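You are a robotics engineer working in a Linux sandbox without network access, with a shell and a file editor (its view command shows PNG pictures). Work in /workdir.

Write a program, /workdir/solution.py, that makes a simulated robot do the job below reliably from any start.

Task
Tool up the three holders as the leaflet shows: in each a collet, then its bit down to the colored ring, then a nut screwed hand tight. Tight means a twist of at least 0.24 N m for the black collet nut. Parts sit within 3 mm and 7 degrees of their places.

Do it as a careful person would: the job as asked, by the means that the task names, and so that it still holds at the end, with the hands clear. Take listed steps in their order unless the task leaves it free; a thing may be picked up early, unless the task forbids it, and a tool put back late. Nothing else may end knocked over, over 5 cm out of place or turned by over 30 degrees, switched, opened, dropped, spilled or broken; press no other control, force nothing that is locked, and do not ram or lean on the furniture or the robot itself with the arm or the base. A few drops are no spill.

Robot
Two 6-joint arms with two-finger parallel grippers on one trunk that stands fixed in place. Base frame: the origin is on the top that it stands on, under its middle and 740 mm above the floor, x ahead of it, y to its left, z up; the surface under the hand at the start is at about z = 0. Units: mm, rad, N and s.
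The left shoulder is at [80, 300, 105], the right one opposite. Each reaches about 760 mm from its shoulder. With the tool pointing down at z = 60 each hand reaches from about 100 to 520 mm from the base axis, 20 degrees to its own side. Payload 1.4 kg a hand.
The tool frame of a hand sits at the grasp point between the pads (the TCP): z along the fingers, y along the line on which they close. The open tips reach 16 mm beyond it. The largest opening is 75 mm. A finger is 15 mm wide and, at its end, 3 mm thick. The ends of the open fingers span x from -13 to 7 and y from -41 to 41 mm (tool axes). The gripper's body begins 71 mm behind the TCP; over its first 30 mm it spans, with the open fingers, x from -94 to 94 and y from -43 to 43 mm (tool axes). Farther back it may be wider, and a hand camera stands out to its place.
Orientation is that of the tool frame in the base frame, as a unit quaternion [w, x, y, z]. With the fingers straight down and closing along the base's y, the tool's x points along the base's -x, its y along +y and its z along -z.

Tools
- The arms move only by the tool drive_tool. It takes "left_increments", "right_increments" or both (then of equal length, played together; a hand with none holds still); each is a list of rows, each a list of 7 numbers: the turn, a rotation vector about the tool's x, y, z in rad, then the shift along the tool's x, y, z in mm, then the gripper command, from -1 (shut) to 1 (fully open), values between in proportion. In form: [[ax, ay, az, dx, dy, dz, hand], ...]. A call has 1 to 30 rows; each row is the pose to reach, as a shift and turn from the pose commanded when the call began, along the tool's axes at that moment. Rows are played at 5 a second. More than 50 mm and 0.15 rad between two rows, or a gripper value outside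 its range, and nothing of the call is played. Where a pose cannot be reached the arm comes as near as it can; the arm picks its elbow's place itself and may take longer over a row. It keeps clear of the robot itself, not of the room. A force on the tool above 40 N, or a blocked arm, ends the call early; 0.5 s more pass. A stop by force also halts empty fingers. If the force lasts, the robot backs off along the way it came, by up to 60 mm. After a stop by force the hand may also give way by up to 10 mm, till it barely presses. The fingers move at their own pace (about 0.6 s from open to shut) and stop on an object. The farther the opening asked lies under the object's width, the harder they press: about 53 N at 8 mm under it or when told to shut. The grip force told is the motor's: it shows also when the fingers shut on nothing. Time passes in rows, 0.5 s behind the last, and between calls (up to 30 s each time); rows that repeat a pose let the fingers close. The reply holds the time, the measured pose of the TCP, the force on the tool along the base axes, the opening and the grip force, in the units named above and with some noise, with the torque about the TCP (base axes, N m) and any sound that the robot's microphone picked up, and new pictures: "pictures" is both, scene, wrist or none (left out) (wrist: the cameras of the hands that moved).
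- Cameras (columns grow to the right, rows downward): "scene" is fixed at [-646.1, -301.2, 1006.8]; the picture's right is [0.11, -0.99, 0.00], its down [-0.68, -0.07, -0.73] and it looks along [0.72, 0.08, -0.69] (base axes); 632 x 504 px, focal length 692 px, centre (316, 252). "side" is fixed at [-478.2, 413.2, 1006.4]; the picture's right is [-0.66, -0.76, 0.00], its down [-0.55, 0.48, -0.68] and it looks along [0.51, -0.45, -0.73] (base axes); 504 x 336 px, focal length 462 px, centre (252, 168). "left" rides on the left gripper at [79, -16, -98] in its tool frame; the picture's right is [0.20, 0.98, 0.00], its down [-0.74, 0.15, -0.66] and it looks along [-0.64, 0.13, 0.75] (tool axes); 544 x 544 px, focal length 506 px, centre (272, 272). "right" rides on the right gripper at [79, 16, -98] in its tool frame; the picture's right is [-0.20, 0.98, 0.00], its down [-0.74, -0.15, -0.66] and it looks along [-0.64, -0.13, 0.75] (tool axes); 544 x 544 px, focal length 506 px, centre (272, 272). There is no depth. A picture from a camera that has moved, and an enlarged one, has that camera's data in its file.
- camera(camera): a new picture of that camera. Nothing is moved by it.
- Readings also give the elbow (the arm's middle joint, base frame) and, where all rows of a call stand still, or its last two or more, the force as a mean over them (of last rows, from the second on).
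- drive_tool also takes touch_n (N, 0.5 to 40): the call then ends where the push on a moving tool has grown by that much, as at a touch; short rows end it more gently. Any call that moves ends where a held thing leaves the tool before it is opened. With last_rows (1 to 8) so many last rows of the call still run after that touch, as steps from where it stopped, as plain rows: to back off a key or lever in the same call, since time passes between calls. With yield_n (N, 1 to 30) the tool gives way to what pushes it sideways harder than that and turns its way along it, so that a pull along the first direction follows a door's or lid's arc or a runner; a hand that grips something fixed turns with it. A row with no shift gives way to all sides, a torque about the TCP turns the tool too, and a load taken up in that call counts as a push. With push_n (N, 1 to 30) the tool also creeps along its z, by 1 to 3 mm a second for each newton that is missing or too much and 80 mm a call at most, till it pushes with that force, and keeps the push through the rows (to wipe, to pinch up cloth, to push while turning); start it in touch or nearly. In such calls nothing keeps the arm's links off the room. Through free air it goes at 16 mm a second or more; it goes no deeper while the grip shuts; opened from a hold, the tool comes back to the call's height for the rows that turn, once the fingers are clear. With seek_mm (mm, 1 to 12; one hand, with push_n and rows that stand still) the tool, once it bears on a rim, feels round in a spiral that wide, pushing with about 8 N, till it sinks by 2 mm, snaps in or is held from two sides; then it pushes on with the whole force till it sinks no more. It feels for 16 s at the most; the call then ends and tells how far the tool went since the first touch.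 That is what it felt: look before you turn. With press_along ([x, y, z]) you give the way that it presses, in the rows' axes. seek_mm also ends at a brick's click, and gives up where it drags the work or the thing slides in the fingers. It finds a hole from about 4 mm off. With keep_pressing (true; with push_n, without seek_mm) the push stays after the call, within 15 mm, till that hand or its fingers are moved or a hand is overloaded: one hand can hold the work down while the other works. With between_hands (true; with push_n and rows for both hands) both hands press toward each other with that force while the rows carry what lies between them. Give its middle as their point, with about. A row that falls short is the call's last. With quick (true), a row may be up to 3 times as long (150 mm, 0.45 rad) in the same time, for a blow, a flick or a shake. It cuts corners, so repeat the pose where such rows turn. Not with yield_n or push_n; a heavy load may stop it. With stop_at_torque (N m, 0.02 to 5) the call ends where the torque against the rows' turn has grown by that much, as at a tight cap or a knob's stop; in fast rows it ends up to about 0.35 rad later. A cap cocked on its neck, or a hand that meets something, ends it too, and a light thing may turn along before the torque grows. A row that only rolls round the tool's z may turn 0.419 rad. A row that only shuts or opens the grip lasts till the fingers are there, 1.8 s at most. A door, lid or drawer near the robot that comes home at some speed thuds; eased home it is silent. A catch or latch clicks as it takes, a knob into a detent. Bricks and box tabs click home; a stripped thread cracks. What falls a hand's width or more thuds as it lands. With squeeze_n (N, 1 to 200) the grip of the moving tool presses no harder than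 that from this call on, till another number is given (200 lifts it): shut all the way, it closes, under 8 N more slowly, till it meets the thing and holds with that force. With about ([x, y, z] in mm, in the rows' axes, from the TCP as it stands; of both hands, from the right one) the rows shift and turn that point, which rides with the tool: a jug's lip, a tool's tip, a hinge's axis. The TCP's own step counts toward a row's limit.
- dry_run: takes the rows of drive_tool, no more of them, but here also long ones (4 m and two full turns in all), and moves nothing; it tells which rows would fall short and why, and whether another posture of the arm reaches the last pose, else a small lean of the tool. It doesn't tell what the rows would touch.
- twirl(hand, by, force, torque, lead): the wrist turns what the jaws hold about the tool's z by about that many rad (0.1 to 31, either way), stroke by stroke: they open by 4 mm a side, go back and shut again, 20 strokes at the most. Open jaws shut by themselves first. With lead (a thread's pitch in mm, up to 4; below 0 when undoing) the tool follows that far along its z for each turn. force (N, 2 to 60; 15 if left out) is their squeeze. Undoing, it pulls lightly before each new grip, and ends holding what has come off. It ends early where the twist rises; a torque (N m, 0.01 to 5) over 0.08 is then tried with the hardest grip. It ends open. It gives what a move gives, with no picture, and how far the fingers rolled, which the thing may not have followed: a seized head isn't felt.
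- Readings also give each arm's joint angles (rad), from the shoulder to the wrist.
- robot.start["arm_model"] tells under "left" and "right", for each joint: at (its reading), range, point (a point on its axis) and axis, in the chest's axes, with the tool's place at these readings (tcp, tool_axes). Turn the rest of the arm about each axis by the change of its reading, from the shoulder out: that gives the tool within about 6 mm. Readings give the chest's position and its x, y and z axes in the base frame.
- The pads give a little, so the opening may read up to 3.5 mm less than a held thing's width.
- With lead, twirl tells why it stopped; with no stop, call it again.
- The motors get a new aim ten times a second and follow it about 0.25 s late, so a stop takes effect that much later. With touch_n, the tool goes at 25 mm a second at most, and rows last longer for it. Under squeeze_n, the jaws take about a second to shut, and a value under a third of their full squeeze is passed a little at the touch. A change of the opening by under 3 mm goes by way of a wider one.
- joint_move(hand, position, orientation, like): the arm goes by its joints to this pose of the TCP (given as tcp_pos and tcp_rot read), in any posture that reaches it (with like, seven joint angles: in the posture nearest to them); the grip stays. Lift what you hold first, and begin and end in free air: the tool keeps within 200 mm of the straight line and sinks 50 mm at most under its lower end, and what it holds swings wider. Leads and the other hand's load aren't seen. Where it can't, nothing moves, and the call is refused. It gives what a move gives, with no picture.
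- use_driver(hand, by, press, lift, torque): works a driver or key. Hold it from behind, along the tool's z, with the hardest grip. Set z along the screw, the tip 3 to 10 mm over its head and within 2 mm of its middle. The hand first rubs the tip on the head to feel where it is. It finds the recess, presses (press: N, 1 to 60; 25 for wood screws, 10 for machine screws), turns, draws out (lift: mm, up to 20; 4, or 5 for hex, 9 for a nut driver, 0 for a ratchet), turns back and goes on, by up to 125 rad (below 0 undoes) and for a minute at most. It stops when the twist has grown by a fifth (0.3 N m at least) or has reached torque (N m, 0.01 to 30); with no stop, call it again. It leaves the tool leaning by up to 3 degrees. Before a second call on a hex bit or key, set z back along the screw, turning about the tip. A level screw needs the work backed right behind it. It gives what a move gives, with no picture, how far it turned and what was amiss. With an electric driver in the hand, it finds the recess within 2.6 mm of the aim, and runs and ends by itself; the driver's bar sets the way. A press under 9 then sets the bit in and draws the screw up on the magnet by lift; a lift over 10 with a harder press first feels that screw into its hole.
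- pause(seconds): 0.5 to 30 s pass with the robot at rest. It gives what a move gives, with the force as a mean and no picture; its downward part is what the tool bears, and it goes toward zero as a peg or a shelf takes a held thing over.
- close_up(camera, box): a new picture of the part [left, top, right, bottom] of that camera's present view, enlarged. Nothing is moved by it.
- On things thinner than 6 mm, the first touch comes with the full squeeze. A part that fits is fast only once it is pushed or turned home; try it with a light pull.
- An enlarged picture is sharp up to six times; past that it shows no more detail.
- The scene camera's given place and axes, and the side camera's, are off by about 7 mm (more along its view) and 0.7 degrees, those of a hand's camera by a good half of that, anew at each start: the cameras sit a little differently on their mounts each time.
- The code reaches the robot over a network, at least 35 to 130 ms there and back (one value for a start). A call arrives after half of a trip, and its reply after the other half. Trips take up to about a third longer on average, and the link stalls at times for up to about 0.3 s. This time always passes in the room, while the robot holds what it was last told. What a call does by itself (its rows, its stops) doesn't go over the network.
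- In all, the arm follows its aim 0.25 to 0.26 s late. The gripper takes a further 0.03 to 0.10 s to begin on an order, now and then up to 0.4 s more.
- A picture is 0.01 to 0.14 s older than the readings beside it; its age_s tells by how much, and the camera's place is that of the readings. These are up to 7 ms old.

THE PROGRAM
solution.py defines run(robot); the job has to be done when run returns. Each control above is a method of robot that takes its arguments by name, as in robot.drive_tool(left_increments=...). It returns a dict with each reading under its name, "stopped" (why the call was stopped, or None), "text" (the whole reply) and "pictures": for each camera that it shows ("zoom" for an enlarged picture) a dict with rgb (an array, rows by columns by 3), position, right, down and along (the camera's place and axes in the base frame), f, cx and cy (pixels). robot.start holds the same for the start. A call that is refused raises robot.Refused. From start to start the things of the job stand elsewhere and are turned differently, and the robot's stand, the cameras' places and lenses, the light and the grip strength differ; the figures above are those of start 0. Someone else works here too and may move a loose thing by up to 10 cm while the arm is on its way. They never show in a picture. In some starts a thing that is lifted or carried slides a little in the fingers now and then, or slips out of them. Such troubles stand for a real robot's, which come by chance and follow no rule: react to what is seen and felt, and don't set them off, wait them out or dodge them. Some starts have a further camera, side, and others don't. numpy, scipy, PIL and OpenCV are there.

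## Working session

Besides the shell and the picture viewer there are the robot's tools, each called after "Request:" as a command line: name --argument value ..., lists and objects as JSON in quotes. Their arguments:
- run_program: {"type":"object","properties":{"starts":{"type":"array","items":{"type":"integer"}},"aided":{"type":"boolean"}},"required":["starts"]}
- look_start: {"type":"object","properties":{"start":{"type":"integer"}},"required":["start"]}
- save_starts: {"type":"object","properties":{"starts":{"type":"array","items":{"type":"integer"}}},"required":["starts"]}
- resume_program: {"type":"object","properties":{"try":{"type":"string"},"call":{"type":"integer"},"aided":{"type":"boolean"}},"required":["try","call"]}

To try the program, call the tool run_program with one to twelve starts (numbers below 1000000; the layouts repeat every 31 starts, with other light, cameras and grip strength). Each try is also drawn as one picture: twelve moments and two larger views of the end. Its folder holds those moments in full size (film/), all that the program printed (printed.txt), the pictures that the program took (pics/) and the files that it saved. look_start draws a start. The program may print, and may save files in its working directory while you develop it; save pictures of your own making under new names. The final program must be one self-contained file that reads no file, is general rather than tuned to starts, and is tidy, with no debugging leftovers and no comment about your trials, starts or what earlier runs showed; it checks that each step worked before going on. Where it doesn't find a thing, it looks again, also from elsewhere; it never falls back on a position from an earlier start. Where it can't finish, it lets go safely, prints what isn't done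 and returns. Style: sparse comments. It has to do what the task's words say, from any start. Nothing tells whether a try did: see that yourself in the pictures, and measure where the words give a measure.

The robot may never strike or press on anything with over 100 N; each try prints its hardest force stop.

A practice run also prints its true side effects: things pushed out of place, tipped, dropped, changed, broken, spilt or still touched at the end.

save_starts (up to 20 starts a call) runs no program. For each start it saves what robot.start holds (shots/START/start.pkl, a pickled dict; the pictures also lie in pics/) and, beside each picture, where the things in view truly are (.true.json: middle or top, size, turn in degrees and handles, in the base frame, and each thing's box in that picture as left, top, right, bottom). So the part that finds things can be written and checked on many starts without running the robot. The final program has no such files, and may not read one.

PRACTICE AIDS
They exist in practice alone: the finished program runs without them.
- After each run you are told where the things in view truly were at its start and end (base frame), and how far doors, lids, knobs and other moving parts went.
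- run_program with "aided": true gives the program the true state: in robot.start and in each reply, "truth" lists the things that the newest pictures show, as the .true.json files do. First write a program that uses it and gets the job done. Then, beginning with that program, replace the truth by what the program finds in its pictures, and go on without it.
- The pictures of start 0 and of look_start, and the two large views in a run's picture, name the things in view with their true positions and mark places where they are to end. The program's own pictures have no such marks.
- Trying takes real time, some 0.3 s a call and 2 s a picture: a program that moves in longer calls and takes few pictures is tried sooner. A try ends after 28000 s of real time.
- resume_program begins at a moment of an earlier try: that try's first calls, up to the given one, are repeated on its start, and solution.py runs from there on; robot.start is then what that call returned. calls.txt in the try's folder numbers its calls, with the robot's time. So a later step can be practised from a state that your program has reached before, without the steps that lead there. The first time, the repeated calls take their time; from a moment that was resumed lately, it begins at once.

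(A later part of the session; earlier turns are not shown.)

```bash
cd /workdir && cat src/f_bench.py src/g_plan.py
```

```text
# ---------------------------------------------------------------- finding the things

def face_marks(T, length, width, margin, drop):
    """Points in a face that lies in the x-y plane of T, and pairs of points beside it, the second one lower."""
    x, y = np.linspace(-1, 1, 10) * (length / 2 - 4), np.linspace(-1, 1, 5) * (width / 2 - 4)
    inside = [(a, b, 0) for a in x for b in y]
    beside = [(a, s * (width / 2 + margin), 0) for a in x for s in (-1, 1)]
    beside += [(s * (length / 2 + margin), b, 0) for b in y for s in (-1, 1)]
    return np.vstack([apply(T, inside), apply(T, beside), apply(T, beside) - UP * drop])


CARD_MARKS = face_marks(Card.FACE @ pose((0, 0, 148), rx(math.pi / 2)), 420, 297, 9, 0)
RACK_MARKS = face_marks(pose(UP * 29.5), 250, 80, 10, 29.5)
STAND_MARKS = face_marks(pose(UP * 25), 147, 29, 8, 25)
RACK_VIEW = [(x + dx, y, z) for x in HOLDER_X for dx in (-25, 25) for y, z in ((-45, 15), (0, 85))]


def hunt(sight, marks, paleness, count):
    """The likeliest places (x, y, yaw) of a face that is paler than what is beside it."""
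    picture, into = sight.pictures[0], inv(sight.T)
    pale = np.clip(sight.colours @ np.float32(paleness[:3]) + paleness[3], 0, 1) - 0.5
    pale = np.pad(cv2.GaussianBlur(pale, (0, 0), 1) * sight.open, 1)

    def merit(places):
        c, s = np.cos(places[:, 2:]), np.sin(places[:, 2:])
        x, y, z = marks.T
        X = np.stack([places[:, :1] + c * x - s * y, places[:, 1:2] + s * x + c * y, z + 0 * c], -1)
        uv = np.clip(picture.pixel(apply(into, X)) + 1, 0, picture.size + 1).astype(int)
        v = pale[uv[..., 1], uv[..., 0]]
        return v[:, :50].mean(1) - np.minimum(v[:, 50:80], v[:, 80:]).mean(1) - ~on_bench(places)

    start = sight.ground(RNG.random((60000, 2)) * picture.size * 1.3 - picture.size * 0.15, marks[:50, 2].mean())
    places = np.c_[start[:, :2], RNG.uniform(-math.pi, math.pi, len(start))][on_bench(start)][:20000]
    if len(places) < 500:
        return []
    places = places[np.argsort(-np.concatenate([merit(part) for part in np.array_split(places, 10)]))[:400]]
    merits = merit(places)
    for size in np.geomspace(25, 1.5, 45):
        trial = places + RNG.normal(size=places.shape) * size * (1, 1, 0.008)
        new = merit(trial)
        places, merits = np.where((new > merits)[:, None], trial, places), np.maximum(new, merits)
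    found = []
    for i in np.argsort(-merits):
        if merits[i] > 0.2 and all(norm(places[i, :2] - place[:2]) > 25 for place in found):
            found.append(places[i])
    return found[:count]


def hues(colours):
    """How blue, green and red each pixel is; above 1 is clearly so."""
    red, blue = colours[..., 0] - colours[..., 1], colours[..., 2] - colours[..., 1]
    return np.stack([(blue - 0.5 * np.maximum(red, 0)) / 0.18, np.minimum(-red / 0.1, -blue / 0.3), red / 0.55], -1)


def colour_at(sight, X, but):
    """The share of each colour among the points X, or None if too few of them show."""
    seen = sight.sees(X, but)
    if seen.mean() < 0.4:
        return None
    u, v = sight.pixel(X[seen]).astype(int).T
    return (hues(sight.colours[v, u]) > 1).mean(0)


def assign(shares):
    """Colours for three places from their shares, if at least two of them are clear."""
    order = max(itertools.permutations(range(3)), key=lambda order: shares[range(3), order].sum())
    return [COLOURS[i] for i in order] if (shares[range(3), order] > 0.06).sum() >= 2 else None


def blobs(sight, mask, height, areas):
    """Where the patches of a mask lie whose area in square mm is within the given range."""
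    _, _, stats, centres = cv2.connectedComponentsWithStats(np.uint8(mask & sight.open))
    X = sight.ground(centres[1:] + 0.5, height)
    scale = norm(X - sight.T[:3, 3], axis=1) / sight.pictures[0].f
    area, extent = stats[1:, 4] * scale ** 2, stats[1:, 2:4].max(1) * scale
    return X[(area > areas[0]) & (area < areas[1]) & (extent < 80) & on_bench(X)]


def gaps(X, spheres):
    """How far each point is from the nearest of the spheres."""
    squares = (X ** 2).sum(-1)[..., None] - 2 * X @ spheres[:, :3].T + (spheres[:, :3] ** 2).sum(1)
    return (np.sqrt(abs(squares)) - spheres[:, 3]).min(-1)


CELLS = np.array([(x, y, 12) for x in range(-105, 900, 30) for y in range(-900, 520, 30)
                  if math.hypot(x - 60, abs(y) - 300) < 780], float)


class Bench:
    """The robot's picture of its table: what stands where, and how much room is left."""

    def __init__(self, robot):
        self.robot, self.estimate = robot, Estimate()
        self.things, self.loose, self.fallen, self.unrest = [], [], set(), 0
        self.leaflet = self.rack = self.stand = self.order = None
        self.patches, self.depth = np.zeros((3, 3)), math.inf
        self.fitted = {x: [] for x in HOLDER_X}
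        self.unseen, self.bare = np.ones(len(CELLS)), np.zeros(len(CELLS), bool)
        self.arms = [Arm(self, 'right'), Arm(self, 'left')]
        self.cameras = [Camera(self, name) for name in ('scene', 'side') if name in robot.start['pictures']]

    @property
    def floor(self):
        """The height that the arms keep on their way."""
        return 35 if self.leaflet else 290

    def hides(self, X, eye, but=None):
        out = np.zeros(len(X), bool)
        if len(X):
            middle = X.mean(0)
            line, size = np.linspace(middle, middle + unit(eye - middle) * 400, 40), norm(X - middle, axis=1).max() + 8
            for thing in self.things:
                into = inv(thing.T)
                near = [body for body in thing.bodies if body.distance(apply(into, line)).min() < size]
                if near and thing is not but:
                    out |= hidden(near, apply(into, X), apply(into, eye), min(400, norm(eye - middle)))
        return out

    def stack(self, x):
        """The bodies of a holder and of what is in it."""
        return [RACK[1 + HOLDER_X.index(x)]] + [part.body for part in self.fitted[x]]

    def top(self, x):
        return max(body.at[2] + body.section[:, 1].max() for body in self.stack(x))

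    def clearance(self, arm, Q, opening, spare=(), floor=0, close=False):
        """The least room round the arm at each of Q, sparing some bodies.

        For close work the load and the other arm do not count, and the fingers may skim the table and spared blocks;
        when a step has failed again and again, they may also brush against other blocks."""
        X, radii = arm.spheres(Q, opening)
        if close and arm.held:
            X, radii = X[:, :-5], radii[:-5]
        fingers = close & np.isin(np.arange(len(radii)) - LINK_COUNT, range(FINGER_COUNT))
        flat, room = X[..., 2] - floor - radii, X[..., 0] + 230 - radii
        if self.rack:
            room = np.minimum(room, self.depth - apply(inv(self.rack.T), X)[..., 1] - radii)
        for thing in self.things:
            Y, blur = apply(inv(thing.T), X), (0 if arm in thing.seen_by or close else 10) + 5 * (thing is self.leaflet)
            for body in thing.bodies:
                if body not in spare:
                    brush = isinstance(body, Block) * fingers * 2.5 * max(self.unrest - 0.8, 0)
                    room = np.minimum(room, body.distance(Y) - radii - blur + brush)
                elif isinstance(body, Block):
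                    flat = np.minimum(flat, body.distance(Y) - radii)
        room = np.minimum.reduce([room, flat + 25 * (fingers & (flat > -1.5)), gaps(X, MAST) - radii - 4]).min(1)
        return np.minimum(room, self.elbow_room(arm, Q, opening, close) * (2 if close else 1))

    def elbow_room(self, arm, Q, opening, close):
        """The room between the arm and the rest of the robot, which goes by its readings when it keeps clear of itself."""
        X, radii = arm.spheres(Q, opening, as_read=True)
        room = gaps(X, np.vstack([MAST, arm.other.pedestal if close else arm.other.outline()]))
        ends, hand = X[:, 8:], X[:, LINK_COUNT:]
        room[:, 8:] = np.minimum.reduce([room[:, 8:], from_cylinder(ends - arm.foot, 50, -20, 130)]
                                        + [PLINTH.distance(ends - each.foot + (7, 0, 0)) for each in self.arms])
        upper_arm = (norm(hand[:, :, None] - X[:, None, :3], axis=-1) - radii[:3]).min(2)
        room[:, LINK_COUNT:] = np.minimum(room[:, LINK_COUNT:], upper_arm)
        return (room - radii)[:, :-5 if arm.held else None].min(1) - 11 - arm.wary

    def vacant(self, X, margin, but=None):
        """Which points are that far from all things."""
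        return np.all([body.distance(apply(inv(thing.T), X)) > margin
                       for thing in self.things if thing is not but for body in thing.bodies], axis=0)

    def blocks_under(self, X):
        return [body for thing in self.things for body in thing.bodies
                if isinstance(body, Block) and body.holds(apply(inv(thing.T), X * (1, 1, 0)) + UP)]

    def add(self, sight, fit, bodies, rest=np.eye(4)):
        T = sight.T @ fit.T @ inv(rest)
        thing = Thing(self.estimate, bodies, (*T[:2, 3], math.atan2(T[1, 0], T[0, 0])), rest)
        sight.accept(thing, fit)
        self.things.append(thing)
        return thing

    def candidates(self, sight, bodies, marks, paleness, count):
        """Fits of a big thing at its likeliest places, with the sights that they were made in."""
        for x, y, yaw in hunt(sight, marks, paleness, count):
            T, near = pose((x, y, 0), rz(yaw)), sight
            X = apply(T, marks)
            if sight.sees(X[:50]).mean() < 0.25:
                continue
            if np.ptp(sight.pixel(X), axis=0).max() < 190 and marks is not CARD_MARKS:
                near = sight.closer(np.vstack([X, X + UP * 50]))
            yield near, near.fit_near(bodies, T, marks[:50].mean(0), (7, 7, 6, 0.02, 0.02, 0.04))

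    def seek_leaflet(self, sight):
        fits = [fit for _, fit in self.candidates(sight, [Card()], CARD_MARKS, (1.8, 0, 0, -0.55), 4) if fit.count > 120]
        fit = max(fits, key=lambda fit: fit.score * fit.count ** 0.5, default=None)
        if fit and fit.score > 0.55:
            self.leaflet = self.add(sight, fit, fit.bodies)

    def seek_rack(self, sight):
        for near, fit in self.candidates(sight, RACK, RACK_MARKS, (7, 0, -5.5, -0.5), 2):
            if fit.score > 0.52 and fit.count > 600:
                self.rack = self.add(near, fit, RACK)
                if apply(inv(self.rack.T), self.arms[0].foot)[1] > 0:
                    self.estimate.x[self.estimate.slots[self.rack][2]] += math.pi
                # What lies behind the leaflet is not known, so the arms go no farther back than they are.
                spheres = np.vstack([arm.outline() for arm in self.arms])
                self.depth = max(425, (apply(inv(self.rack.T), spheres[:, :3])[:, 1] + spheres[:, 3]).max() + 25)
                return

    def seek_stand(self, sight):
        for near, fit in self.candidates(sight, STAND, STAND_MARKS, (2.8, 0, 0, -0.55), 3):
            T = near.T @ fit.T
            shares = []
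            for x in SLOT_X:
                centre = apply(T, (x, 0, RING_IN_STAND))
                front = unit((near.T[:3, 3] - centre) * (1, 1, 0)) * 6
                X = np.array([centre + rz(a) @ front + UP * z for a in (-0.8, -0.4, 0, 0.4, 0.8) for z in (2, 4, 6)])
                share = colour_at(near, X, None)
                shares.append(np.zeros(3) if share is None else share / 5)
            order = assign(np.array(shares))
            if order and fit.score > 0.5:
                self.stand = self.add(near, fit, STAND)
                self.loose += [Part(BITS[colour]).put(self.stand, (x, 0, RING_IN_STAND)) for colour, x in zip(order, SLOT_X)]
                return

    def read_patches(self, sight):
        """Reads which colour the rack's label gives each holder."""
        T = self.rack.T
        eye = apply(inv(T), sight.T[:3, 3])
        if abs(eye[1]) - 40 > 0.15 * norm(eye):
            for i, x in enumerate(HOLDER_X):
                X = apply(T, [(x + dx, 40.5 * np.sign(eye[1]), z) for dx in range(-34, 35, 2) for z in (11, 15, 19)])
                share = colour_at(sight, X, self.rack)
                self.patches[i] = np.maximum(self.patches[i], 0 if share is None else share)
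            self.order = assign(self.patches)

    def count(self, kind):
        parts = self.loose + [arm.held for arm in self.arms if arm.held] + sum(self.fitted.values(), [])
        return sum(part.kind is kind for part in parts)

    def suspect(self, X):
        """Has the next search begin round a place."""
        self.unseen = np.maximum(self.unseen, 0.1 + 3 * np.exp(-(norm((CELLS - X)[:, :2], axis=1) / 130) ** 2))

    def take(self, part):
        support = part.support
        self.loose.remove(part)
        part.lift()
        if not support.bodies:
            self.things.remove(support)

    def forget(self, part):
        self.suspect(part.p)
        self.take(part)

    def seek_parts(self, sight):
        """Adds the loose parts that this sight shows and that were not known."""
        colours = sight.colours
        red, blue = colours[..., 0] - colours[..., 1], colours[..., 2] - colours[..., 1]
        dark = cv2.morphologyEx(np.uint8(colours[..., 1] < -0.7), cv2.MORPH_OPEN, np.ones((3, 3))) > 0
        marks = [(COLLET, (blue < -0.36) & (red > 0.05) & (red < 0.55), 15, (70, 900)), (NUT, dark, 11, (350, 2200))]
        marks += [(kind, hues(colours)[..., i] > 1, 8, (25, 220)) for i, kind in enumerate(BITS.values()) if kind in self.fallen]
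        for kind, mask, height, areas in marks:
            for X in blobs(sight, mask, height, areas)[:12]:
                if kind in self.fallen:
                    X = self.landing(sight, kind, X)
                known = any(part.kind is kind and norm(part.p - X) < 0.7 * kind.width + 8 for part in self.loose)
                wanted = self.count(kind) < kind.number or sight.owner in self.arms and kind.number > 1
                if wanted and not known and not sight.covered(X[None])[0]:
                    self.examine(sight, kind, X)

    def landing(self, sight, kind, X):
        """Where a fallen part is that seems to be at X: it may have come down on a block, or back into its slot."""
        for block in (RACK[0], STAND[0], TRAY):
            Y = sight.ground(sight.pixel(X), X[2] + block.height)
            if block in self.blocks_under(Y):
                for slot in [(x, 0, RING_IN_STAND) for x in SLOT_X if kind.foot and not self.count(kind)]:
                    ring = apply(self.stand.T, slot) + 4 * UP
                    if norm(sight.ground(sight.pixel(X), ring[2]) - ring) < 8:
                        self.loose.append(Part(kind).put(self.stand, slot))
                return Y
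        return X

    def examine(self, sight, kind, X):
        """Adds a part of the given kind if one is at X, in the way of resting that fits best."""
        part, size = Part(kind), sight.pictures[0].f * kind.width / norm(X - sight.T[:3, 3])
        if size < 32 and self.count(kind) >= kind.number:
            return None
        guesses = [] if kind.foot else [(standing(kind), 0, 0.015, 0.001)]
        if kind in self.fallen:
            guesses += [] if kind.foot else [(upturned(kind), 0, 0.015, 0.001)]
            guesses += [(lying(kind), yaw, 0.04, 0.15) for yaw in np.arange(12) * math.pi / 6]
        near = sight.closer([X], np.clip(size * 50 / kind.width, 42, 200)) if kind in self.fallen or size < 32 else sight
        fits, under = [], self.blocks_under(X) * (kind in self.fallen)
        for rest, yaw, lean, spin in guesses:
            rest = shifted(rest, UP * sum(block.height for block in under))
            T = pose(R=rz(yaw)) @ rest
            T = shifted(T, (X - apply(T, part.middle)) * (1, 1, 0))
            fits.append((near.fit_near([part.shape], T, part.middle, (4, 4, 4, lean, lean, spin)), rest))
        fit, rest = max(fits, key=lambda pair: pair[0].score * min(pair[0].count, 200) ** 0.3)
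        if not (fit.score > 0.6 and fit.count > 70 or fit.score > 0.48 and fit.count > 140 and rest[2, 2] > 0.9):
            return None
        X = apply(near.T @ fit.T, part.middle)
        twins = [other for other in self.loose if other.kind is kind and norm(other.p - X) < 140]
        for other in sorted(twins, key=lambda other: norm(other.p - X)):
            if norm(other.p - X) < kind.width or self.count(kind) >= kind.number and sight.owner not in other.support.seen_by:
                self.take(other)
        self.loose.append(part.put(self.add(near, fit, [], rest)))
        part.support.under = under
        return part

    def seek(self, sight):
        """Takes in all that a sight shows."""
        if not self.leaflet:
            self.seek_leaflet(sight)
        if not self.rack:
            self.seek_rack(sight)
        if not self.stand:
            self.seek_stand(sight)
        if self.rack and not self.order and sight.owner in self.rack.seen_by:
            self.read_patches(sight)
        self.seek_parts(sight)
        seen = sight.sees(CELLS)
        detail = sight.pictures[0].f / norm(CELLS[seen] - sight.T[:3, 3], axis=1)
        self.unseen[seen] *= 1 - np.minimum(0.6 * detail, 0.85)
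        u, v = sight.pixel(CELLS[seen] * (1, 1, 0)).astype(int).clip(0, sight.pictures[0].size - 1).T
        self.bare[seen] = abs(sight.colours[v, u, 2] - sight.colours[v, u, 0]) < 0.2

    def review(self, sight):
        """Refits the known things that a sight shows well, the big ones first, and then seeks the others."""
        for thing, marks in ((self.rack, RACK_MARKS), (self.stand, STAND_MARKS), (self.leaflet, CARD_MARKS)):
            if thing and sight.sees(apply(thing.T, marks[:50]), thing).mean() > 0.4:
                sight.find(thing, marks[:50].mean(0), 0.5)
        for part in list(self.loose):
            near = sight.owner in self.arms and norm(part.p - sight.T[:3, 3]) < 450
            if near and part.support not in (self.stand, self.rack) and sight.sees(part.p, part.support, 25)[0]:
                sight.find(part.support, part.middle)
        self.seek(sight)


# ---------------------------------------------------------------- planning

STRIDE = np.array([400, 450, 380, 240, 170, 90])
# Angles between the fingers and a part's axis; the later ones serve for parts that have fallen over.
TILTS = np.radians([0, 8, 16, 24, 31, 37, 42, 47, 51, -12, -25, 58, 66, 74, 90, 110, 132, 145, -70, -90, -110, -132])
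YAWS = np.radians(np.arange(-180, 180, 12))
# Beyond this tilt the camera sees a holder from the side, which says little about its distance.
FLAT_VIEW = 0.9
Stance = namedtuple('Stance', 'cost arm tilt yaw opening')


def travel(a, b):
    """Roughly how far the hand goes between two joint positions."""
    return norm((a - b) * STRIDE, axis=-1)


def route(arm, goal, opening):
    """Corners of a free way through the air, grown from both ends; near them it may be as tight as they are."""
    room = partial(arm.bench.clearance, arm, opening=opening, floor=arm.bench.floor)
    start, ends = arm.q, room([arm.q, goal]) - 2

    def stretch(a, b):
        Q = np.linspace(a, b, 2 + int(travel(a, b) / 14))
        needed = np.minimum(margin, np.minimum(ends[0] + 0.1 * travel(Q, start), ends[1] + 0.1 * travel(Q, goal)))
        free = np.logical_and.accumulate(room(Q) >= needed)
        return b if free.all() else Q[max(free.sum() - 2, 0)]

    def shortened(way):
        dense = [q for a, b in zip(way, way[1:]) for q in np.linspace(a, b, 2 + int(travel(a, b) / 80))[1:]]
        way = way[:1]
        while dense:
            i = next((i for i in range(len(dense) - 1, 0, -1) if not travel(stretch(way[-1], dense[i]), dense[i])), 0)
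            way, dense = way + [dense[i]], dense[i + 1:]
        return way

    trees = [[start]], [[goal]]
    for attempt in range(900):
        margin = np.interp(attempt, (100, 600), (25, 8))
        target = start + RNG.choice([0, RNG.random(), 1]) * (goal - start)
        target += RNG.normal(size=6) * RNG.uniform(0, 0.6 + attempt / 300) * (0.5, 0.5, 0.45, 0.4, 0.2, 0.5)
        target = np.clip(target, LOW + (0.1, 0.1, 0.55, 0.1, 0.55, 0.1), HIGH - (0.1, 0.1, 0.1, 0.1, 0.55, 0.1))
        for tree in trees[::1 - 2 * (attempt % 2)]:
            way = tree[travel(np.array([way[-1] for way in tree]), target).argmin()]
            target = stretch(way[-1], target) if attempt else stretch(way[-1], goal)
            tree.append(way + [target])
        if not travel(trees[0][-1][-1], trees[1][-1][-1]):
            return shortened(shortened(trees[1][-1] + trees[0][-1][::-1])[::-1])
    raise Trouble('no free way for the arm')


def grasp(kind, T, yaw, tilt):
    """The tool's pose for gripping a part that has pose T."""
    R = T[:3, :3] @ downward(yaw, tilt)
    sink = max(3, 5 * math.cos(tilt) + max(6.8 * math.sin(tilt), -4.4 * math.sin(tilt)))
    G = pose(apply(T, UP * (kind.low + sink)) - R @ PAD, R)
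    return shifted(G, UP * max(0, 1 - apply(G, FINGERTIPS)[:, 2].min()))


def away(T):
    """The direction in which the hand comes and goes."""
    return unit(UP - T[:3, 2])


def lift(kind, T):
    """How far a part has to go straight up to come free."""
    return UP * (62 if T[2, 3] > 50 else 14 - kind.foot)


def stances(arm, poses, openings, spare):
    """The cost of working through each list of poses, by how much room and joint travel is left."""
    costs, rows = np.full(len(poses), math.inf), {}
    for i, group in enumerate(poses):
        Q = list(itertools.takewhile(lambda q: q is not None, (arm.joints(T, 0.08) for T in group)))
        if len(Q) == len(group) and abs(np.diff(Q, axis=0)).max() < 0.9:
            rows[i] = Q
    if rows:
        Q = np.array(list(rows.values()))
        room = [arm.bench.clearance(arm, Q.reshape(-1, 6), opening, spare, close=True) for opening in openings]
        room = np.min(room, axis=0).reshape(len(Q), -1).min(1)
        strain = 0.12 * Q[:, 0, 5] ** 2 + 0.8 * (Q[:, 0, 4] - 1.57) ** 2 + 4 * np.maximum(0.9 - Q[..., 2].min(1), 0) ** 2
        costs[list(rows)] = np.where(room > 0.5 - min(arm.bench.unrest, 2.5), strain + 0.018 * np.maximum(17 - room, 0) ** 2, math.inf)
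    return costs


def best_stance(arm, tilt, options, width, opening, spare):
    """The best of some yaws, each given with the poses that the tool has to take."""
    if not options:
        return Stance(math.inf, arm, tilt, 0, opening)
    lean, roll = np.arcsin([-poses[0][2, :2] for poses in options.values()]).T
    costs = stances(arm, list(options.values()), (width, opening), spare) + (lean - 0.14) ** 2 + 3 * abs(roll)
    costs += arm.handicap + arm.bench.unrest * RNG.random(len(costs))
    return Stance(costs.min(), arm, tilt, list(options)[costs.argmin()], opening)


def table_stance(arm, tilt, kind, T, spare=()):
    """How best to pick up or set down a part that has pose T; where room is short, the fingers open less."""
    yaws = YAWS if abs(T[2, 2]) > 0.7 else [side + roll for side in (0, math.pi) for roll in (0, -0.2, 0.2)]
    grasps = {yaw: grasp(kind, T, yaw, tilt) for yaw in yaws}
    options = {yaw: [G, shifted(G, lift(kind, T)), shifted(G, 70 * away(G))] for yaw, G in grasps.items() if G[2, 2] < -0.6}
    best = best_stance(arm, tilt, options, kind.width, min(kind.width * 2.6, 62), spare)
    for extra, play in ((1, 14), (4, 7)):
        if best.cost > extra + 0.5:
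            narrow = best_stance(arm, tilt, options, kind.width, kind.width + play, spare)
            best = min(best, narrow._replace(cost=narrow.cost + extra), key=lambda stance: stance.cost)
    return best


def holder_stance(arm, tilt, kind, x):
    """How best to put a part into a holder."""
    bench = arm.bench
    seat = apply(bench.rack.T, (x, 0, kind.seat))
    rise = UP * (bench.top(x) - kind.foot + 10 - kind.seat)
    grasps = {yaw: grasp(kind, pose(seat), yaw, tilt) for yaw in YAWS if -0.5 < tilt < 1.4}
    options = {yaw: [G, shifted(G, 45 * away(G)), shifted(G, rise)] + [about(seat, rz(-0.5)) @ G] * (kind is NUT)
               for yaw, G in grasps.items()}
    stance = best_stance(arm, tilt, options, kind.width, kind.width + 14, bench.stack(x))
    return stance._replace(cost=stance.cost + 12 * max(tilt - FLAT_VIEW, 0))


def stroke_range(arm, x):
    """How well the hand can turn a nut at best, with which tilt, and through which falling run of yaws."""
    bench = arm.bench
    seat, best = apply(bench.rack.T, (x, 0, NUT_TIGHT)), (0, 0, [])
    yaws = math.atan2(*(seat - arm.foot)[1::-1]) + np.arange(1.68, -1.7, -0.12)
    for tilt in TILTS[:9]:
        poses = [grasp(NUT, pose(seat), yaw, tilt) for yaw in yaws]
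        costs = stances(arm, [[shifted(G, -3 * UP), shifted(G, 8 * UP), shifted(G, 45 * away(G))] for G in poses],
                        (35, 54), bench.stack(x))
        for good, run in itertools.groupby(zip(costs, yaws), lambda pair: pair[0] < 2.2):
            run = [yaw for _, yaw in run]
            merit = len(run) / (1 + 2 * tilt ** 2)
            if good and len(run) > 2 and merit > best[0]:
                best = merit, tilt, run
    return best


def drag_stances(arm, part):
    """Ways to draw a far part nearer: cost, arm, opening, and the poses before, at and after the pull.

    The very fingertips pinch it, rolled to keep the camera off the table; farther out they can only press on its top."""
    way, width, top = (part.p - arm.foot) * (1, 1, 0), part.kind.width, part.p * (1, 1, 2)
    out, ways = unit(way), {0: [], width + 14: []}
    for tilt, roll in itertools.product(np.radians(np.arange(46, 70, 1.5)), (0, 0.2, -0.2, 0.4, -0.4, 1.57, -1.57)):
        R = downward(math.atan2(out[1], out[0]), tilt) @ rz(roll)
        if abs(roll) > 1:
            ways[0].append((8 + 3 * tilt, pose(top + UP * 3 + out * 0.3 * width - R @ (0, 0, 16), R), -0.9 * width * out))
            continue
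        for over, bend, length in itertools.product((5, 1), (0, 0.5, -0.5), (norm(way) - 610, 45)):
            G = pose(top - UP * (4 + width * abs(R[2, 1]) / 2) + out * over - R @ FINGERTIPS[0], R)
            ways[width + 14].append((abs(bend) - 0.2 * over - length / 50, G, -rz(bend) @ out * max(length, 45) + 4 * UP))
    for opening, options in ways.items():
        options = [(extra, [shifted(G, 25 * UP - 50 * out), G, shifted(G, pull)]) for extra, G, pull in options
                   if arm.bench.vacant(part.p + np.linspace(0.3, 1, 6)[:, None] * pull, 26, part.support).all()]
        costs = stances(arm, [poses for _, poses in options], (opening,), [part.body])
        yield from ((cost + extra + arm.handicap, arm, opening, poses) for cost, (extra, poses) in zip(costs, options))


def postures(arm, count):
    """Random joint positions with the hand pointing more or less down."""
    Q = RNG.uniform((-1.3, -0.9, 0.7, -0.6, 1.3, -1.7), (2.2, 0.8, 2.5, 0.9, 1.85, 1.7), (count, 6))
    Q[:, 3] = math.pi - Q[:, 1] - Q[:, 2] - Q[:, 3]
    return Q[((Q > LOW + 0.12) & (Q < HIGH - 0.12)).all(1)]


def viewpoints(arm, X, worth):
    """Joint positions, best first, from which the hand's camera shows most of the points X."""
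    Q = postures(arm, 2500)
    Q = Q[arm.bench.clearance(arm, Q, 75, floor=arm.bench.floor + 35) > 28][:700]
    eyes = arm.frames(Q)[-1] @ arm.eye
    Y = (X - eyes[:, None, :3, 3]) @ eyes[:, :3, :3]
    shown = arm.lens.shows(Y, 30)
    shown[shown] = ~behind_fingers(apply(arm.eye, Y[shown]), arm.eye[:3, 3], 75)
    gain = shown * worth * np.clip((560 - norm(Y, axis=2)) / 280, 0, 1) / (1 + travel(Q, arm.q)[:, None] / 2500)
    best = np.argsort(-gain.sum(1))[:12]
    for i in best:
        gain[i, shown[i]] *= ~arm.bench.hides(X[shown[i]], eyes[i, :3, 3])
    return sorted(((gain[i].sum(), arm, Q[i]) for i in best), key=lambda view: -view[0])[:3]


def resting_place(arm, shunned):
    """Joint positions with the hand drawn in, away from the work and from some spheres."""
    Q = np.array([(heading, -0.6, 2.05, 1.4, 1.57, 0) for heading in np.arange(-1.5, 0.1, 0.3)])
    X, radii = arm.spheres(Q, arm.opening)
    apart = (gaps(X, shunned) - radii).min(1)
    return Q[(np.minimum(arm.bench.clearance(arm, Q, arm.opening), 12) + np.minimum(apart, 150) / 6 - abs(Q[:, 0] + 0.6)).argmax()]
```

```bash
cd /workdir && cat src/c_things.py src/e_arm.py
```

```text
# ---------------------------------------------------------------- the things

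MOUTH = 78.0
RING_IN_STAND = 26.3
COLOURS = ('blue', 'green', 'red')
HOLDER_X = (-85, 0, 85)
SLOT_X = (-50, 0, 50)
SHANK = 24.3


def holder_body(x):
    return Lathe([(0, 29), (23, 30), (23, 34), (19.5, 38), (23, 42), (23, 46), (14.6, 46), (15, 64.05), (11.95, 64.05),
                  (12.5, 77.1), (11.7, MOUTH), (10.57, MOUTH), (7.5, 54), (0, 54)], [1, 2, 4, 5, 6, 7, 8, 10, 11],
                 [6, 8], (x, 0, 0))


def collet_body(at=(0, 0, 0)):
    return Lathe([(7.85, 0.7), (10.28, 20.4), (8.4, 21.4), (8.4, 23.4), (10.27, 23.4), (10.27, 30.07), (9.58, 31),
                  (4.33, 31), (3.21, 29.4), (3.2, 0)], [0, 1, 4, 5, 6, 7, 8], [0, 4], at)


def nut_body(at=(0, 0, 0)):
    return Lathe([(17.3, 0.4), (17.5, 17.9), (15.5, 21), (7.45, 21), (7.45, 18), (12.6, 18), (12.6, 0)],
                 [0, 1, 2, 3], [0], at)


def bit_body(colour, at=(0, 0, 0)):
    """The origin is at the underside of the ring."""
    low = [(0, -SHANK), (3, -SHANK), (3, 0), (5.94, 0), (5.94, 8.4)]
    if colour == 'blue':
        return Lathe(low + [(3, 8.4), (3, 41.4), (0, 44)], [1, 3, 4, 6], [1, 3, 5], at)
    if colour == 'green':
        return Lathe(low + [(3, 8.4), (3, 16), (5.97, 16), (5.97, 36.6), (0, 37.5)], [1, 3, 4, 7, 8], [1, 3, 7], at)
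    return Lathe(low + [(1.8, 8.4), (1.8, 32), (4, 34.5), (4, 37.5), (0, 40)], [1, 3, 4], [1, 3, 5], at)


# Heights from a part's origin: its foot and top, where the fingertips end, and the edge that has to find its hole.
# seat is the height of that origin once the part lies in a holder, and play is how well it has to be aimed.
Kind = namedtuple('Kind', 'name number body width foot top low lead seat play')
COLLET = Kind('collet', 3, collet_body, 20.5, 0, 31, 21.5, 0, 57.5, 1.0)
NUT = Kind('nut', 3, nut_body, 35, 0, 21, 4, 18, 77, 0.7)
BITS = {colour: Kind(colour + ' bit', 1, partial(bit_body, colour), 12, -SHANK, top, 1.5, -SHANK, 88.5, 0.5)
        for colour, top in zip(COLOURS, (44, 37.5, 40))}
NUT_TIGHT, PITCH = 70.7, 1.5


def standing(kind):
    return pose(-UP * kind.foot)


def upturned(kind):
    return pose(UP * kind.top, ry(math.pi))


def lying(kind):
    return pose(UP * 7.8, ry(1.45)) if kind is COLLET else pose(UP * kind.width / 2, ry(math.pi / 2))


RACK = [Block(250, 80.1, 29.5)] + [holder_body(x) for x in HOLDER_X]
STAND = [Block(147.4, 29.3, 25.1)] + [Lathe([(0, 20), (4.47, 20), (4.47, 25.8), (0, 25.8)], [2], at=(x, 0, 0))
                                      for x in (-65.6, 65.6)]
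TRAY = Block(166, 46, 11)

FINGER_RUNS = ([(7, 23.6, -50), (6.8, 7.6, -11.2), (6.7, 3, 15)],
               [(5.5, 0, 16), (-4.4, 0, 16), (-16.3, 0, 3), (-55.5, 2.8, -40)])
FINGERTIPS = FINGER_RUNS[1][:3]
PAD = np.array([0., 0., 11.])


def finger_thickness(z):
    return np.interp(z, (-50, -11.2, 15), (23.6, 7.6, 3))


def finger_back(z):
    return np.interp(z, (-70, -40, 3, 16), (-95, -55.5, -16.3, -4.4))


def behind_fingers(X, eye, gap):
    """Which points, given in the tool's frame, the fingers or the palm hide from the eye."""
    d = X - eye

    def crossing(axis, value):
        t = (value - eye[axis]) / np.where(abs(d[:, axis]) < 1e-6, 1e-6, d[:, axis])
        return (t > 0) & (t < 1), (eye + t[:, None] * d).T

    met, (x, y, z) = crossing(0, 6.8)
    out = met & ((z < -66) | (z < 16.7) & (abs(y) > gap / 2 - 0.7) & (abs(y) < gap / 2 + finger_thickness(z) + 0.9))
    for s in (-1, 1):
        met, (x, y, z) = crossing(1, s * (gap / 2 - 0.3))
        out |= met & (z < 16.7) & (x < 7.5) & (x > finger_back(z) - 1)
    return out


def hand_spheres(side, gap):
    """Spheres (x, y, z, radius) in the tool's frame that enclose the hand and its camera."""
    finger = [(4, 1.5, 13, 3), (-2, 1.5, 13, 3), (2, 2, 6, 5), (-7, 2, 6, 5), (0, 3, -4, 7), (-14, 3, -5, 7),
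              (-2, 6, -20, 10), (-27, 5, -21, 9), (-6, 9, -38, 13), (-40, 8, -40, 13),
              (-8, 12, -57, 16), (-40, 12, -58, 16), (-74, 12, -63, 17)]
    body = [(x, s * 20, -88, 25) for x in (-16, -45, -74) for s in (-1, 1)]
    rest = [(-44, 0, -115, 36), (-44, 0, -145, 36), (88, 18 * side, -109, 17), (55, 12 * side, -116, 11),
            (20, 6 * side, -123, 11)]
    return np.array([(x, s * (gap / 2 + y), z, r) for s in (-1, 1) for x, y, z, r in finger] + body + rest, float)


# Spheres round the links, each in the frame of its joint.
LINK_SPHERES = {1: [(0, 0, 65, 42), (0, 0, 130, 38), (0, 0, 195, 42)],
                2: [(0, 0, 0, 48), (40, 0, 50, 48), (100, 0, 60, 38), (150, 0, 60, 33), (195, 0, 60, 33)],
                3: [(0, 0, 0, 40), (35, 0, 45, 34)],
                4: [(0, 0, 0, 38), (0, 0, 55, 40)]}
LINK_COUNT = sum(map(len, LINK_SPHERES.values()))
FINGER_COUNT = 26
PLINTH = Block(76, 200, 70)
MAST = np.array([(0, 0, 10, 54), (0, 0, 35, 52), (-8, 0, 70, 42), (-125, 0, 675, 80)]
                + [(12 - 0.315 * z, 0, z, 24) for z in range(100, 640, 22)], float)

# ---------------------------------------------------------------- the arms

# Friction holds a joint until its command leads it by LAG (forwards, backwards).
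# A one-row pulse that exceeds this by more than KICK moves the joint by GAIN of the rest.
LAG = np.array([(10, 21.5, 18, 25, 20, 17), (10, 27, 25, 26, 19, 21)]) / 1000
KICK = np.array([(11, 10.5, 10, 2, 5, 5), (11, 18, 10, 2, 5, 5)]) / 1000
GAIN = np.array([0.6, 0.56, 0.5, 0.34, 0.38, 0.35])
SHOULDER = np.eye(6)[1]
MIDDLE = np.array([0.4, 0.3, 1.4, 1.3, 1.57, 0])


class Arm:
    def __init__(self, bench, name):
        self.bench, self.name = bench, name
        self.robot, self.estimate = robot, estimate = bench.robot, bench.estimate
        self.side = 1 if name == 'right' else -1
        self.foot = np.array([60., -300. * self.side, 0.])
        self.read(robot.start)
        self.command, self.adrift, self.opening, self.held, self.at_work = None, True, 75., None, False
        self.stickiness, self.wary, self.handicap = np.zeros((2, 6)), 0, 0.4 * (self.side < 0)
        self.lens = Picture(robot.start['pictures'][name])
        self.mount = inv(forward(self.side, self.q)) @ self.lens.pose
        self.calibrate_mount(self.lens)
        # Joint offsets and gains, shift and lean of the foot, turn of the camera.
        estimate.put(self, 0, np.repeat([0.02, 0.035, 0.01, 10, 0.012, 0.005], [3, 3, 6, 3, 3, 3]))
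        estimate.correct([self], lambda: (self.tool - forward(self.side, self.q))[:3, 3], 64 * np.eye(3))

    def calibrate_mount(self, picture):
        runs = [(np.array(run) + (0, self.gap / 2, 0)) * (1, s, 1) for run in FINGER_RUNS for s in (-1, 1)]
        spread = np.diag([4, 4, 4, 0.004, 0.004, 0.004])
        fit = Fit([Wire(runs, 1.7)], inv(self.mount), self.mount[:3, 3], spread).search(picture, 10000)
        self.calibrated = fit.refine([picture]).score > 0.75
        if self.calibrated:
            self.mount = inv(fit.T)

    def read(self, reply):
        self.reply, name = reply, self.name
        q = np.array(reply[name + '_joint angles'])[[0, 1, 3, 4, 5, 6]]
        told = pose(reply[name + '_tcp_pos'], Rotation.from_quat(np.roll(reply[name + '_tcp_rot'], -1)).as_matrix())
        w = np.repeat([1 / 0.07, 1 / 8e-4], 3)
        A = np.vstack([jacobian(self.side, q) * w[:, None], np.eye(6) / 4e-4])
        b = np.r_[difference(told, forward(self.side, q), (0, 0, 0)) * w, np.zeros(6)]
        self.q = q + np.linalg.lstsq(A, b, rcond=None)[0]
        self.gap = reply[name + '_finger_gap']
        self.force, self.moment = np.array(reply[name + '_force']), np.array(reply[name + '_moment'])

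    @property
    def base(self):
        e = self.estimate[self]
        return shifted(about(self.foot, turn(e[15:18])), e[12:15])

    def frames(self, q):
        e, base = self.estimate[self], self.base
        return [base @ frame for frame in chain(self.side, q + e[:6] + e[6:12] * (q - MIDDLE))]

    @property
    def tool(self):
        return self.frames(self.q)[-1]

    @property
    def eye(self):
        """The camera in the tool's frame."""
        return self.mount @ pose(R=turn(self.estimate[self][18:]))

    def joints(self, T, margin=0.04):
        """The readings at which the tool truly has pose T, or None."""
        e, q = self.estimate[self], inverse(self.side, inv(self.base) @ T, -0.2)
        if q is not None:
            q = (q - e[:6] + e[6:12] * MIDDLE) / (1 + e[6:12])
            if np.all((q > LOW + margin) & (q < HIGH - margin)):
                return q
        return None

    def reach(self, T):
        q = self.joints(T, -0.02)
        if q is None:
            raise Trouble('a pose is out of reach')
        return q

    def spheres(self, Q, opening, as_read=False):
        """Spheres round the links, the fingers, the hand and its load, for each of the joint positions Q."""
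        hand = hand_spheres(self.side, opening)
        if self.held:
            kind = self.held.kind
            axis = np.linspace(kind.foot + 5, kind.top - 5, 5)[:, None] * UP
            hand = np.vstack([hand, np.c_[apply(self.held.in_hand, axis), np.full(5, kind.width / 2 + 1)]])
        frames = chain(self.side, np.atleast_2d(Q)) if as_read else self.frames(np.atleast_2d(Q))
        groups = [(frames[joint], np.array(group, float)) for joint, group in [*LINK_SPHERES.items(), (6, hand)]]
        centres = [group[:, :3] @ T[:, :3, :3].transpose(0, 2, 1) + T[:, None, :3, 3] for T, group in groups]
        return np.hstack(centres), np.concatenate([group[:, 3] for _, group in groups])

    @property
    def pedestal(self):
        return np.array([(*apply(self.base, self.foot + UP * z), 50) for z in (20, 65, 110)])

    def outline(self):
        centres, radii = self.spheres(self.q, self.gap)
        return np.vstack([self.pedestal, np.c_[centres[0], radii]])

    @property
    def other(self):
        return next(arm for arm in self.bench.arms if arm is not self)

    @property
    def slipped(self):
        return bool(self.held) and self.gap < max(self.held.gripped - 4, 1.5)

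    def sight(self):
        shots = self.reply.get('pictures') or {}
        shot = shots[self.name] if self.name in shots else self.robot.camera(camera=self.name)['pictures'][self.name]
        q, gap, eye, held = self.q, self.gap, self.eye, self.held
        spheres = np.vstack([MAST, self.other.outline(), self.outline()[:8]])
        T = self.tool @ eye

        def blocked(Y):
            X = apply(eye, Y)
            out = behind_fingers(X, eye[:3, 3], gap) | behind_spheres(apply(T, Y), T[:3, 3], spheres)
            if held:
                into = inv(held.in_hand)
                start = eye[:3, 3] + unit(X - eye[:3, 3]) * np.minimum(norm(X - eye[:3, 3], axis=1), 180)[:, None]
                out |= hidden([held.shape], apply(into, start), apply(into, eye[:3, 3]))
            return out

        return Sight(self, shot, lambda: self.frames(q)[-1] @ self.eye, blocked)

    def inspect(self, sight):
        """Finds how the held part sits between the fingers."""
        part, eye = self.held, self.eye
        into = np.kron(np.eye(2), eye[:3, :3].T)

        def covered(Y):
            return behind_fingers(apply(eye, Y), eye[:3, 3], self.gap) | self.bench.hides(apply(sight.T, Y), sight.T[:3, 3])

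        fits = []
        for slip in (1, 3.5):
            spread = into @ np.diag([1.5 * slip, 0.6, 1.5 * slip, 0.015, 0.035 * slip, 0.015])
            fits.append(sight.fit([part.shape], inv(eye) @ part.in_hand, UP * (part.kind.low + 5), spread, covered))
            if fits[-1].score > 0.75:
                break
        fit = max(fits, key=lambda fit: fit.score)
        if fit.score < 0.45:
            raise Trouble(f'the {part.kind.name} does not show between the fingers')
        part.in_hand = eye @ fit.T

    def hold_still(self):
        """Makes the present pose the commanded one."""
        self.command = forward(self.side, np.clip(self.q, LOW + 0.005, HIGH - 0.005))
        w = np.roll(Rotation.from_matrix(self.command[:3, :3]).as_quat(), 1)
        with suppress(self.robot.Refused):
            self.read(self.robot.joint_move(hand=self.name, position=self.command[:3, 3].tolist(), orientation=w.tolist()))
            self.adrift = False

    def play(self, commands, opening=None, look=False, **options):
        """Plays joint commands, one row each, and gives the reason if the robot stopped early."""
        if self.adrift:
            self.hold_still()
        self.opening = self.opening if opening is None else opening
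        poses = [self.command]
        for goal in forward(self.side, np.clip(commands, LOW + 0.002, HIGH - 0.002)):
            start = poses[-1]
            d = difference(goal, start, (0, 0, 0))
            n = math.ceil(max(norm(d[:3]) / 48, norm(d[3:]) / 0.145, 1))
            poses += [pose(start[:3, 3] + d[:3] * k / n, turn(d[3:] * k / n) @ start[:3, :3]) for k in range(1, n + 1)]
        for first in range(1, len(poses), 30):
            steps = inv(self.command) @ np.array(poses[first:first + 30])
            rows = [[*rotvec(T[:3, :3]).tolist(), *T[:3, 3].tolist(), self.opening / 37.5 - 1] for T in steps]
            wanted = {'pictures': 'wrist'} if look and first + 30 >= len(poses) else {}
            self.read(self.robot.drive_tool(**{self.name + '_increments': rows}, **wanted, **options))
            self.command = self.command @ steps[-1]
            if self.slipped:
                self.adrift = True
                raise Trouble(f'the {self.held.kind.name} has slipped')
            if self.reply['stopped'] or 'short by' in self.reply['text']:
                self.adrift = True
                self.wary += 5 * ('would meet' in self.reply['text'])
                return self.reply['stopped'] or 'the arm fell short'
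        return None

    def lag(self, Q, way):
        """By how much the command has to lead each joint to move it that way; the shoulder takes more at a long reach."""
        reach = norm((chain(self.side, Q)[5][..., :3, 3] - self.foot)[..., :2], axis=-1, keepdims=True)
        return np.where(way > 0, *LAG) * np.clip(way / 0.002, -1, 1) * (1 + SHOULDER * (reach - 320) / 423)

    def follow(self, way, relax=True, **options):
        """Moves through joint positions, leading each joint by what its friction takes."""
        way = np.array(way)
        led = way + self.lag(way, way[np.minimum(np.arange(len(way)) + 1, len(way) - 1)] - np.vstack([self.q, way[:-1]]))
        return self.play([*led, led[-1], way[-1]] if relax else led, **options)

    def line(self, goal, step, start=None):
        start = self.tool if start is None else start
        d = difference(goal, start, (0, 0, 0))
        n = math.ceil(max(norm(d[:3]) / step, norm(d[3:]) / 0.12, 1))
        return [self.reach(pose(start[:3, 3] + d[:3] * k / n, turn(d[3:] * k / n) @ start[:3, :3])) for k in range(1, n + 1)]

    def glide(self, goal, step=15, **options):
        return self.follow(self.line(goal, step), **options)

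    def raised(self, q, height):
        return q + SHOULDER * height / jacobian(self.side, q)[2, 1]

    def lower(self, depth, least=0):
        """Lowers the hand by the shoulder alone: friction holds the other joints, so it does not stray."""
        end = np.maximum(self.raised(self.q, -depth), self.q + SHOULDER * least)
        return self.follow(np.linspace(self.q, end, 2 + int(abs(depth) / 2.5))[1:])

    def grip(self, opening, **options):
        return self.play([self.q] * 2, opening, **options)

    def nudge(self, error):
        """Moves the joints by small amounts: by a pulse, or for more by a short steady lead."""
        start, sign, size = self.q, np.sign(error), abs(error)
        which, far = ((sign < 0).astype(int), np.arange(6)), size > 0.012
        lead = self.lag(start, sign) + sign * self.stickiness[which]
        steady, pulse = far * (error + lead), ~far * (lead + sign * KICK[which] + error / GAIN)
        self.play([start + steady] * 2 * int(far.any()) + [start + steady + pulse, start + error * np.where(far, 1, 0.6)])
        short = sign * (error - self.q + start) / np.where(far, 1, GAIN)
        self.stickiness[which] = np.clip(self.stickiness[which] + np.clip(0.5 * short, -0.004, 0.005), -0.012, 0.018)

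    def settle(self, goal, point, sideways, height=1.5, tries=10):
        """Brings a point of the tool to where it is in pose goal, by wrist and shoulder alone if that leaves it straight."""
        target, wanted = apply(goal, point), self.reach(goal)
        for attempt in range(tries + 1):
            miss, error = target - apply(self.tool, point), wanted - self.q
            J, turning = np.split(jacobian(self.side, self.q, apply(forward(self.side, self.q), point)), 2)
            there = norm(miss[:2]) < sideways and abs(miss[2]) < height and norm(turning @ error) < 0.04
            if there or attempt == tries:
                return there
            for move in (np.zeros(6), error * (abs(error) > (0.006, 0.012, 0.012, 0.02, 0.02, 0.02))):
                rest = miss - J @ move
                sweep = np.linalg.solve(J[:2, 3:5], rest[:2])
                if abs(rest[2] - J[2, 3:5] @ sweep) < 0.7 * height:
                    move[3:5] += sweep
                else:
                    move[[1, 3, 4]] += np.linalg.solve(J[:, [1, 3, 4]], rest)
                if norm(turning @ (error - move)) < 0.032:
                    break
            self.nudge(move * (abs(move) * np.maximum(norm(J, axis=0), 60) > 0.4 * sideways))
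```

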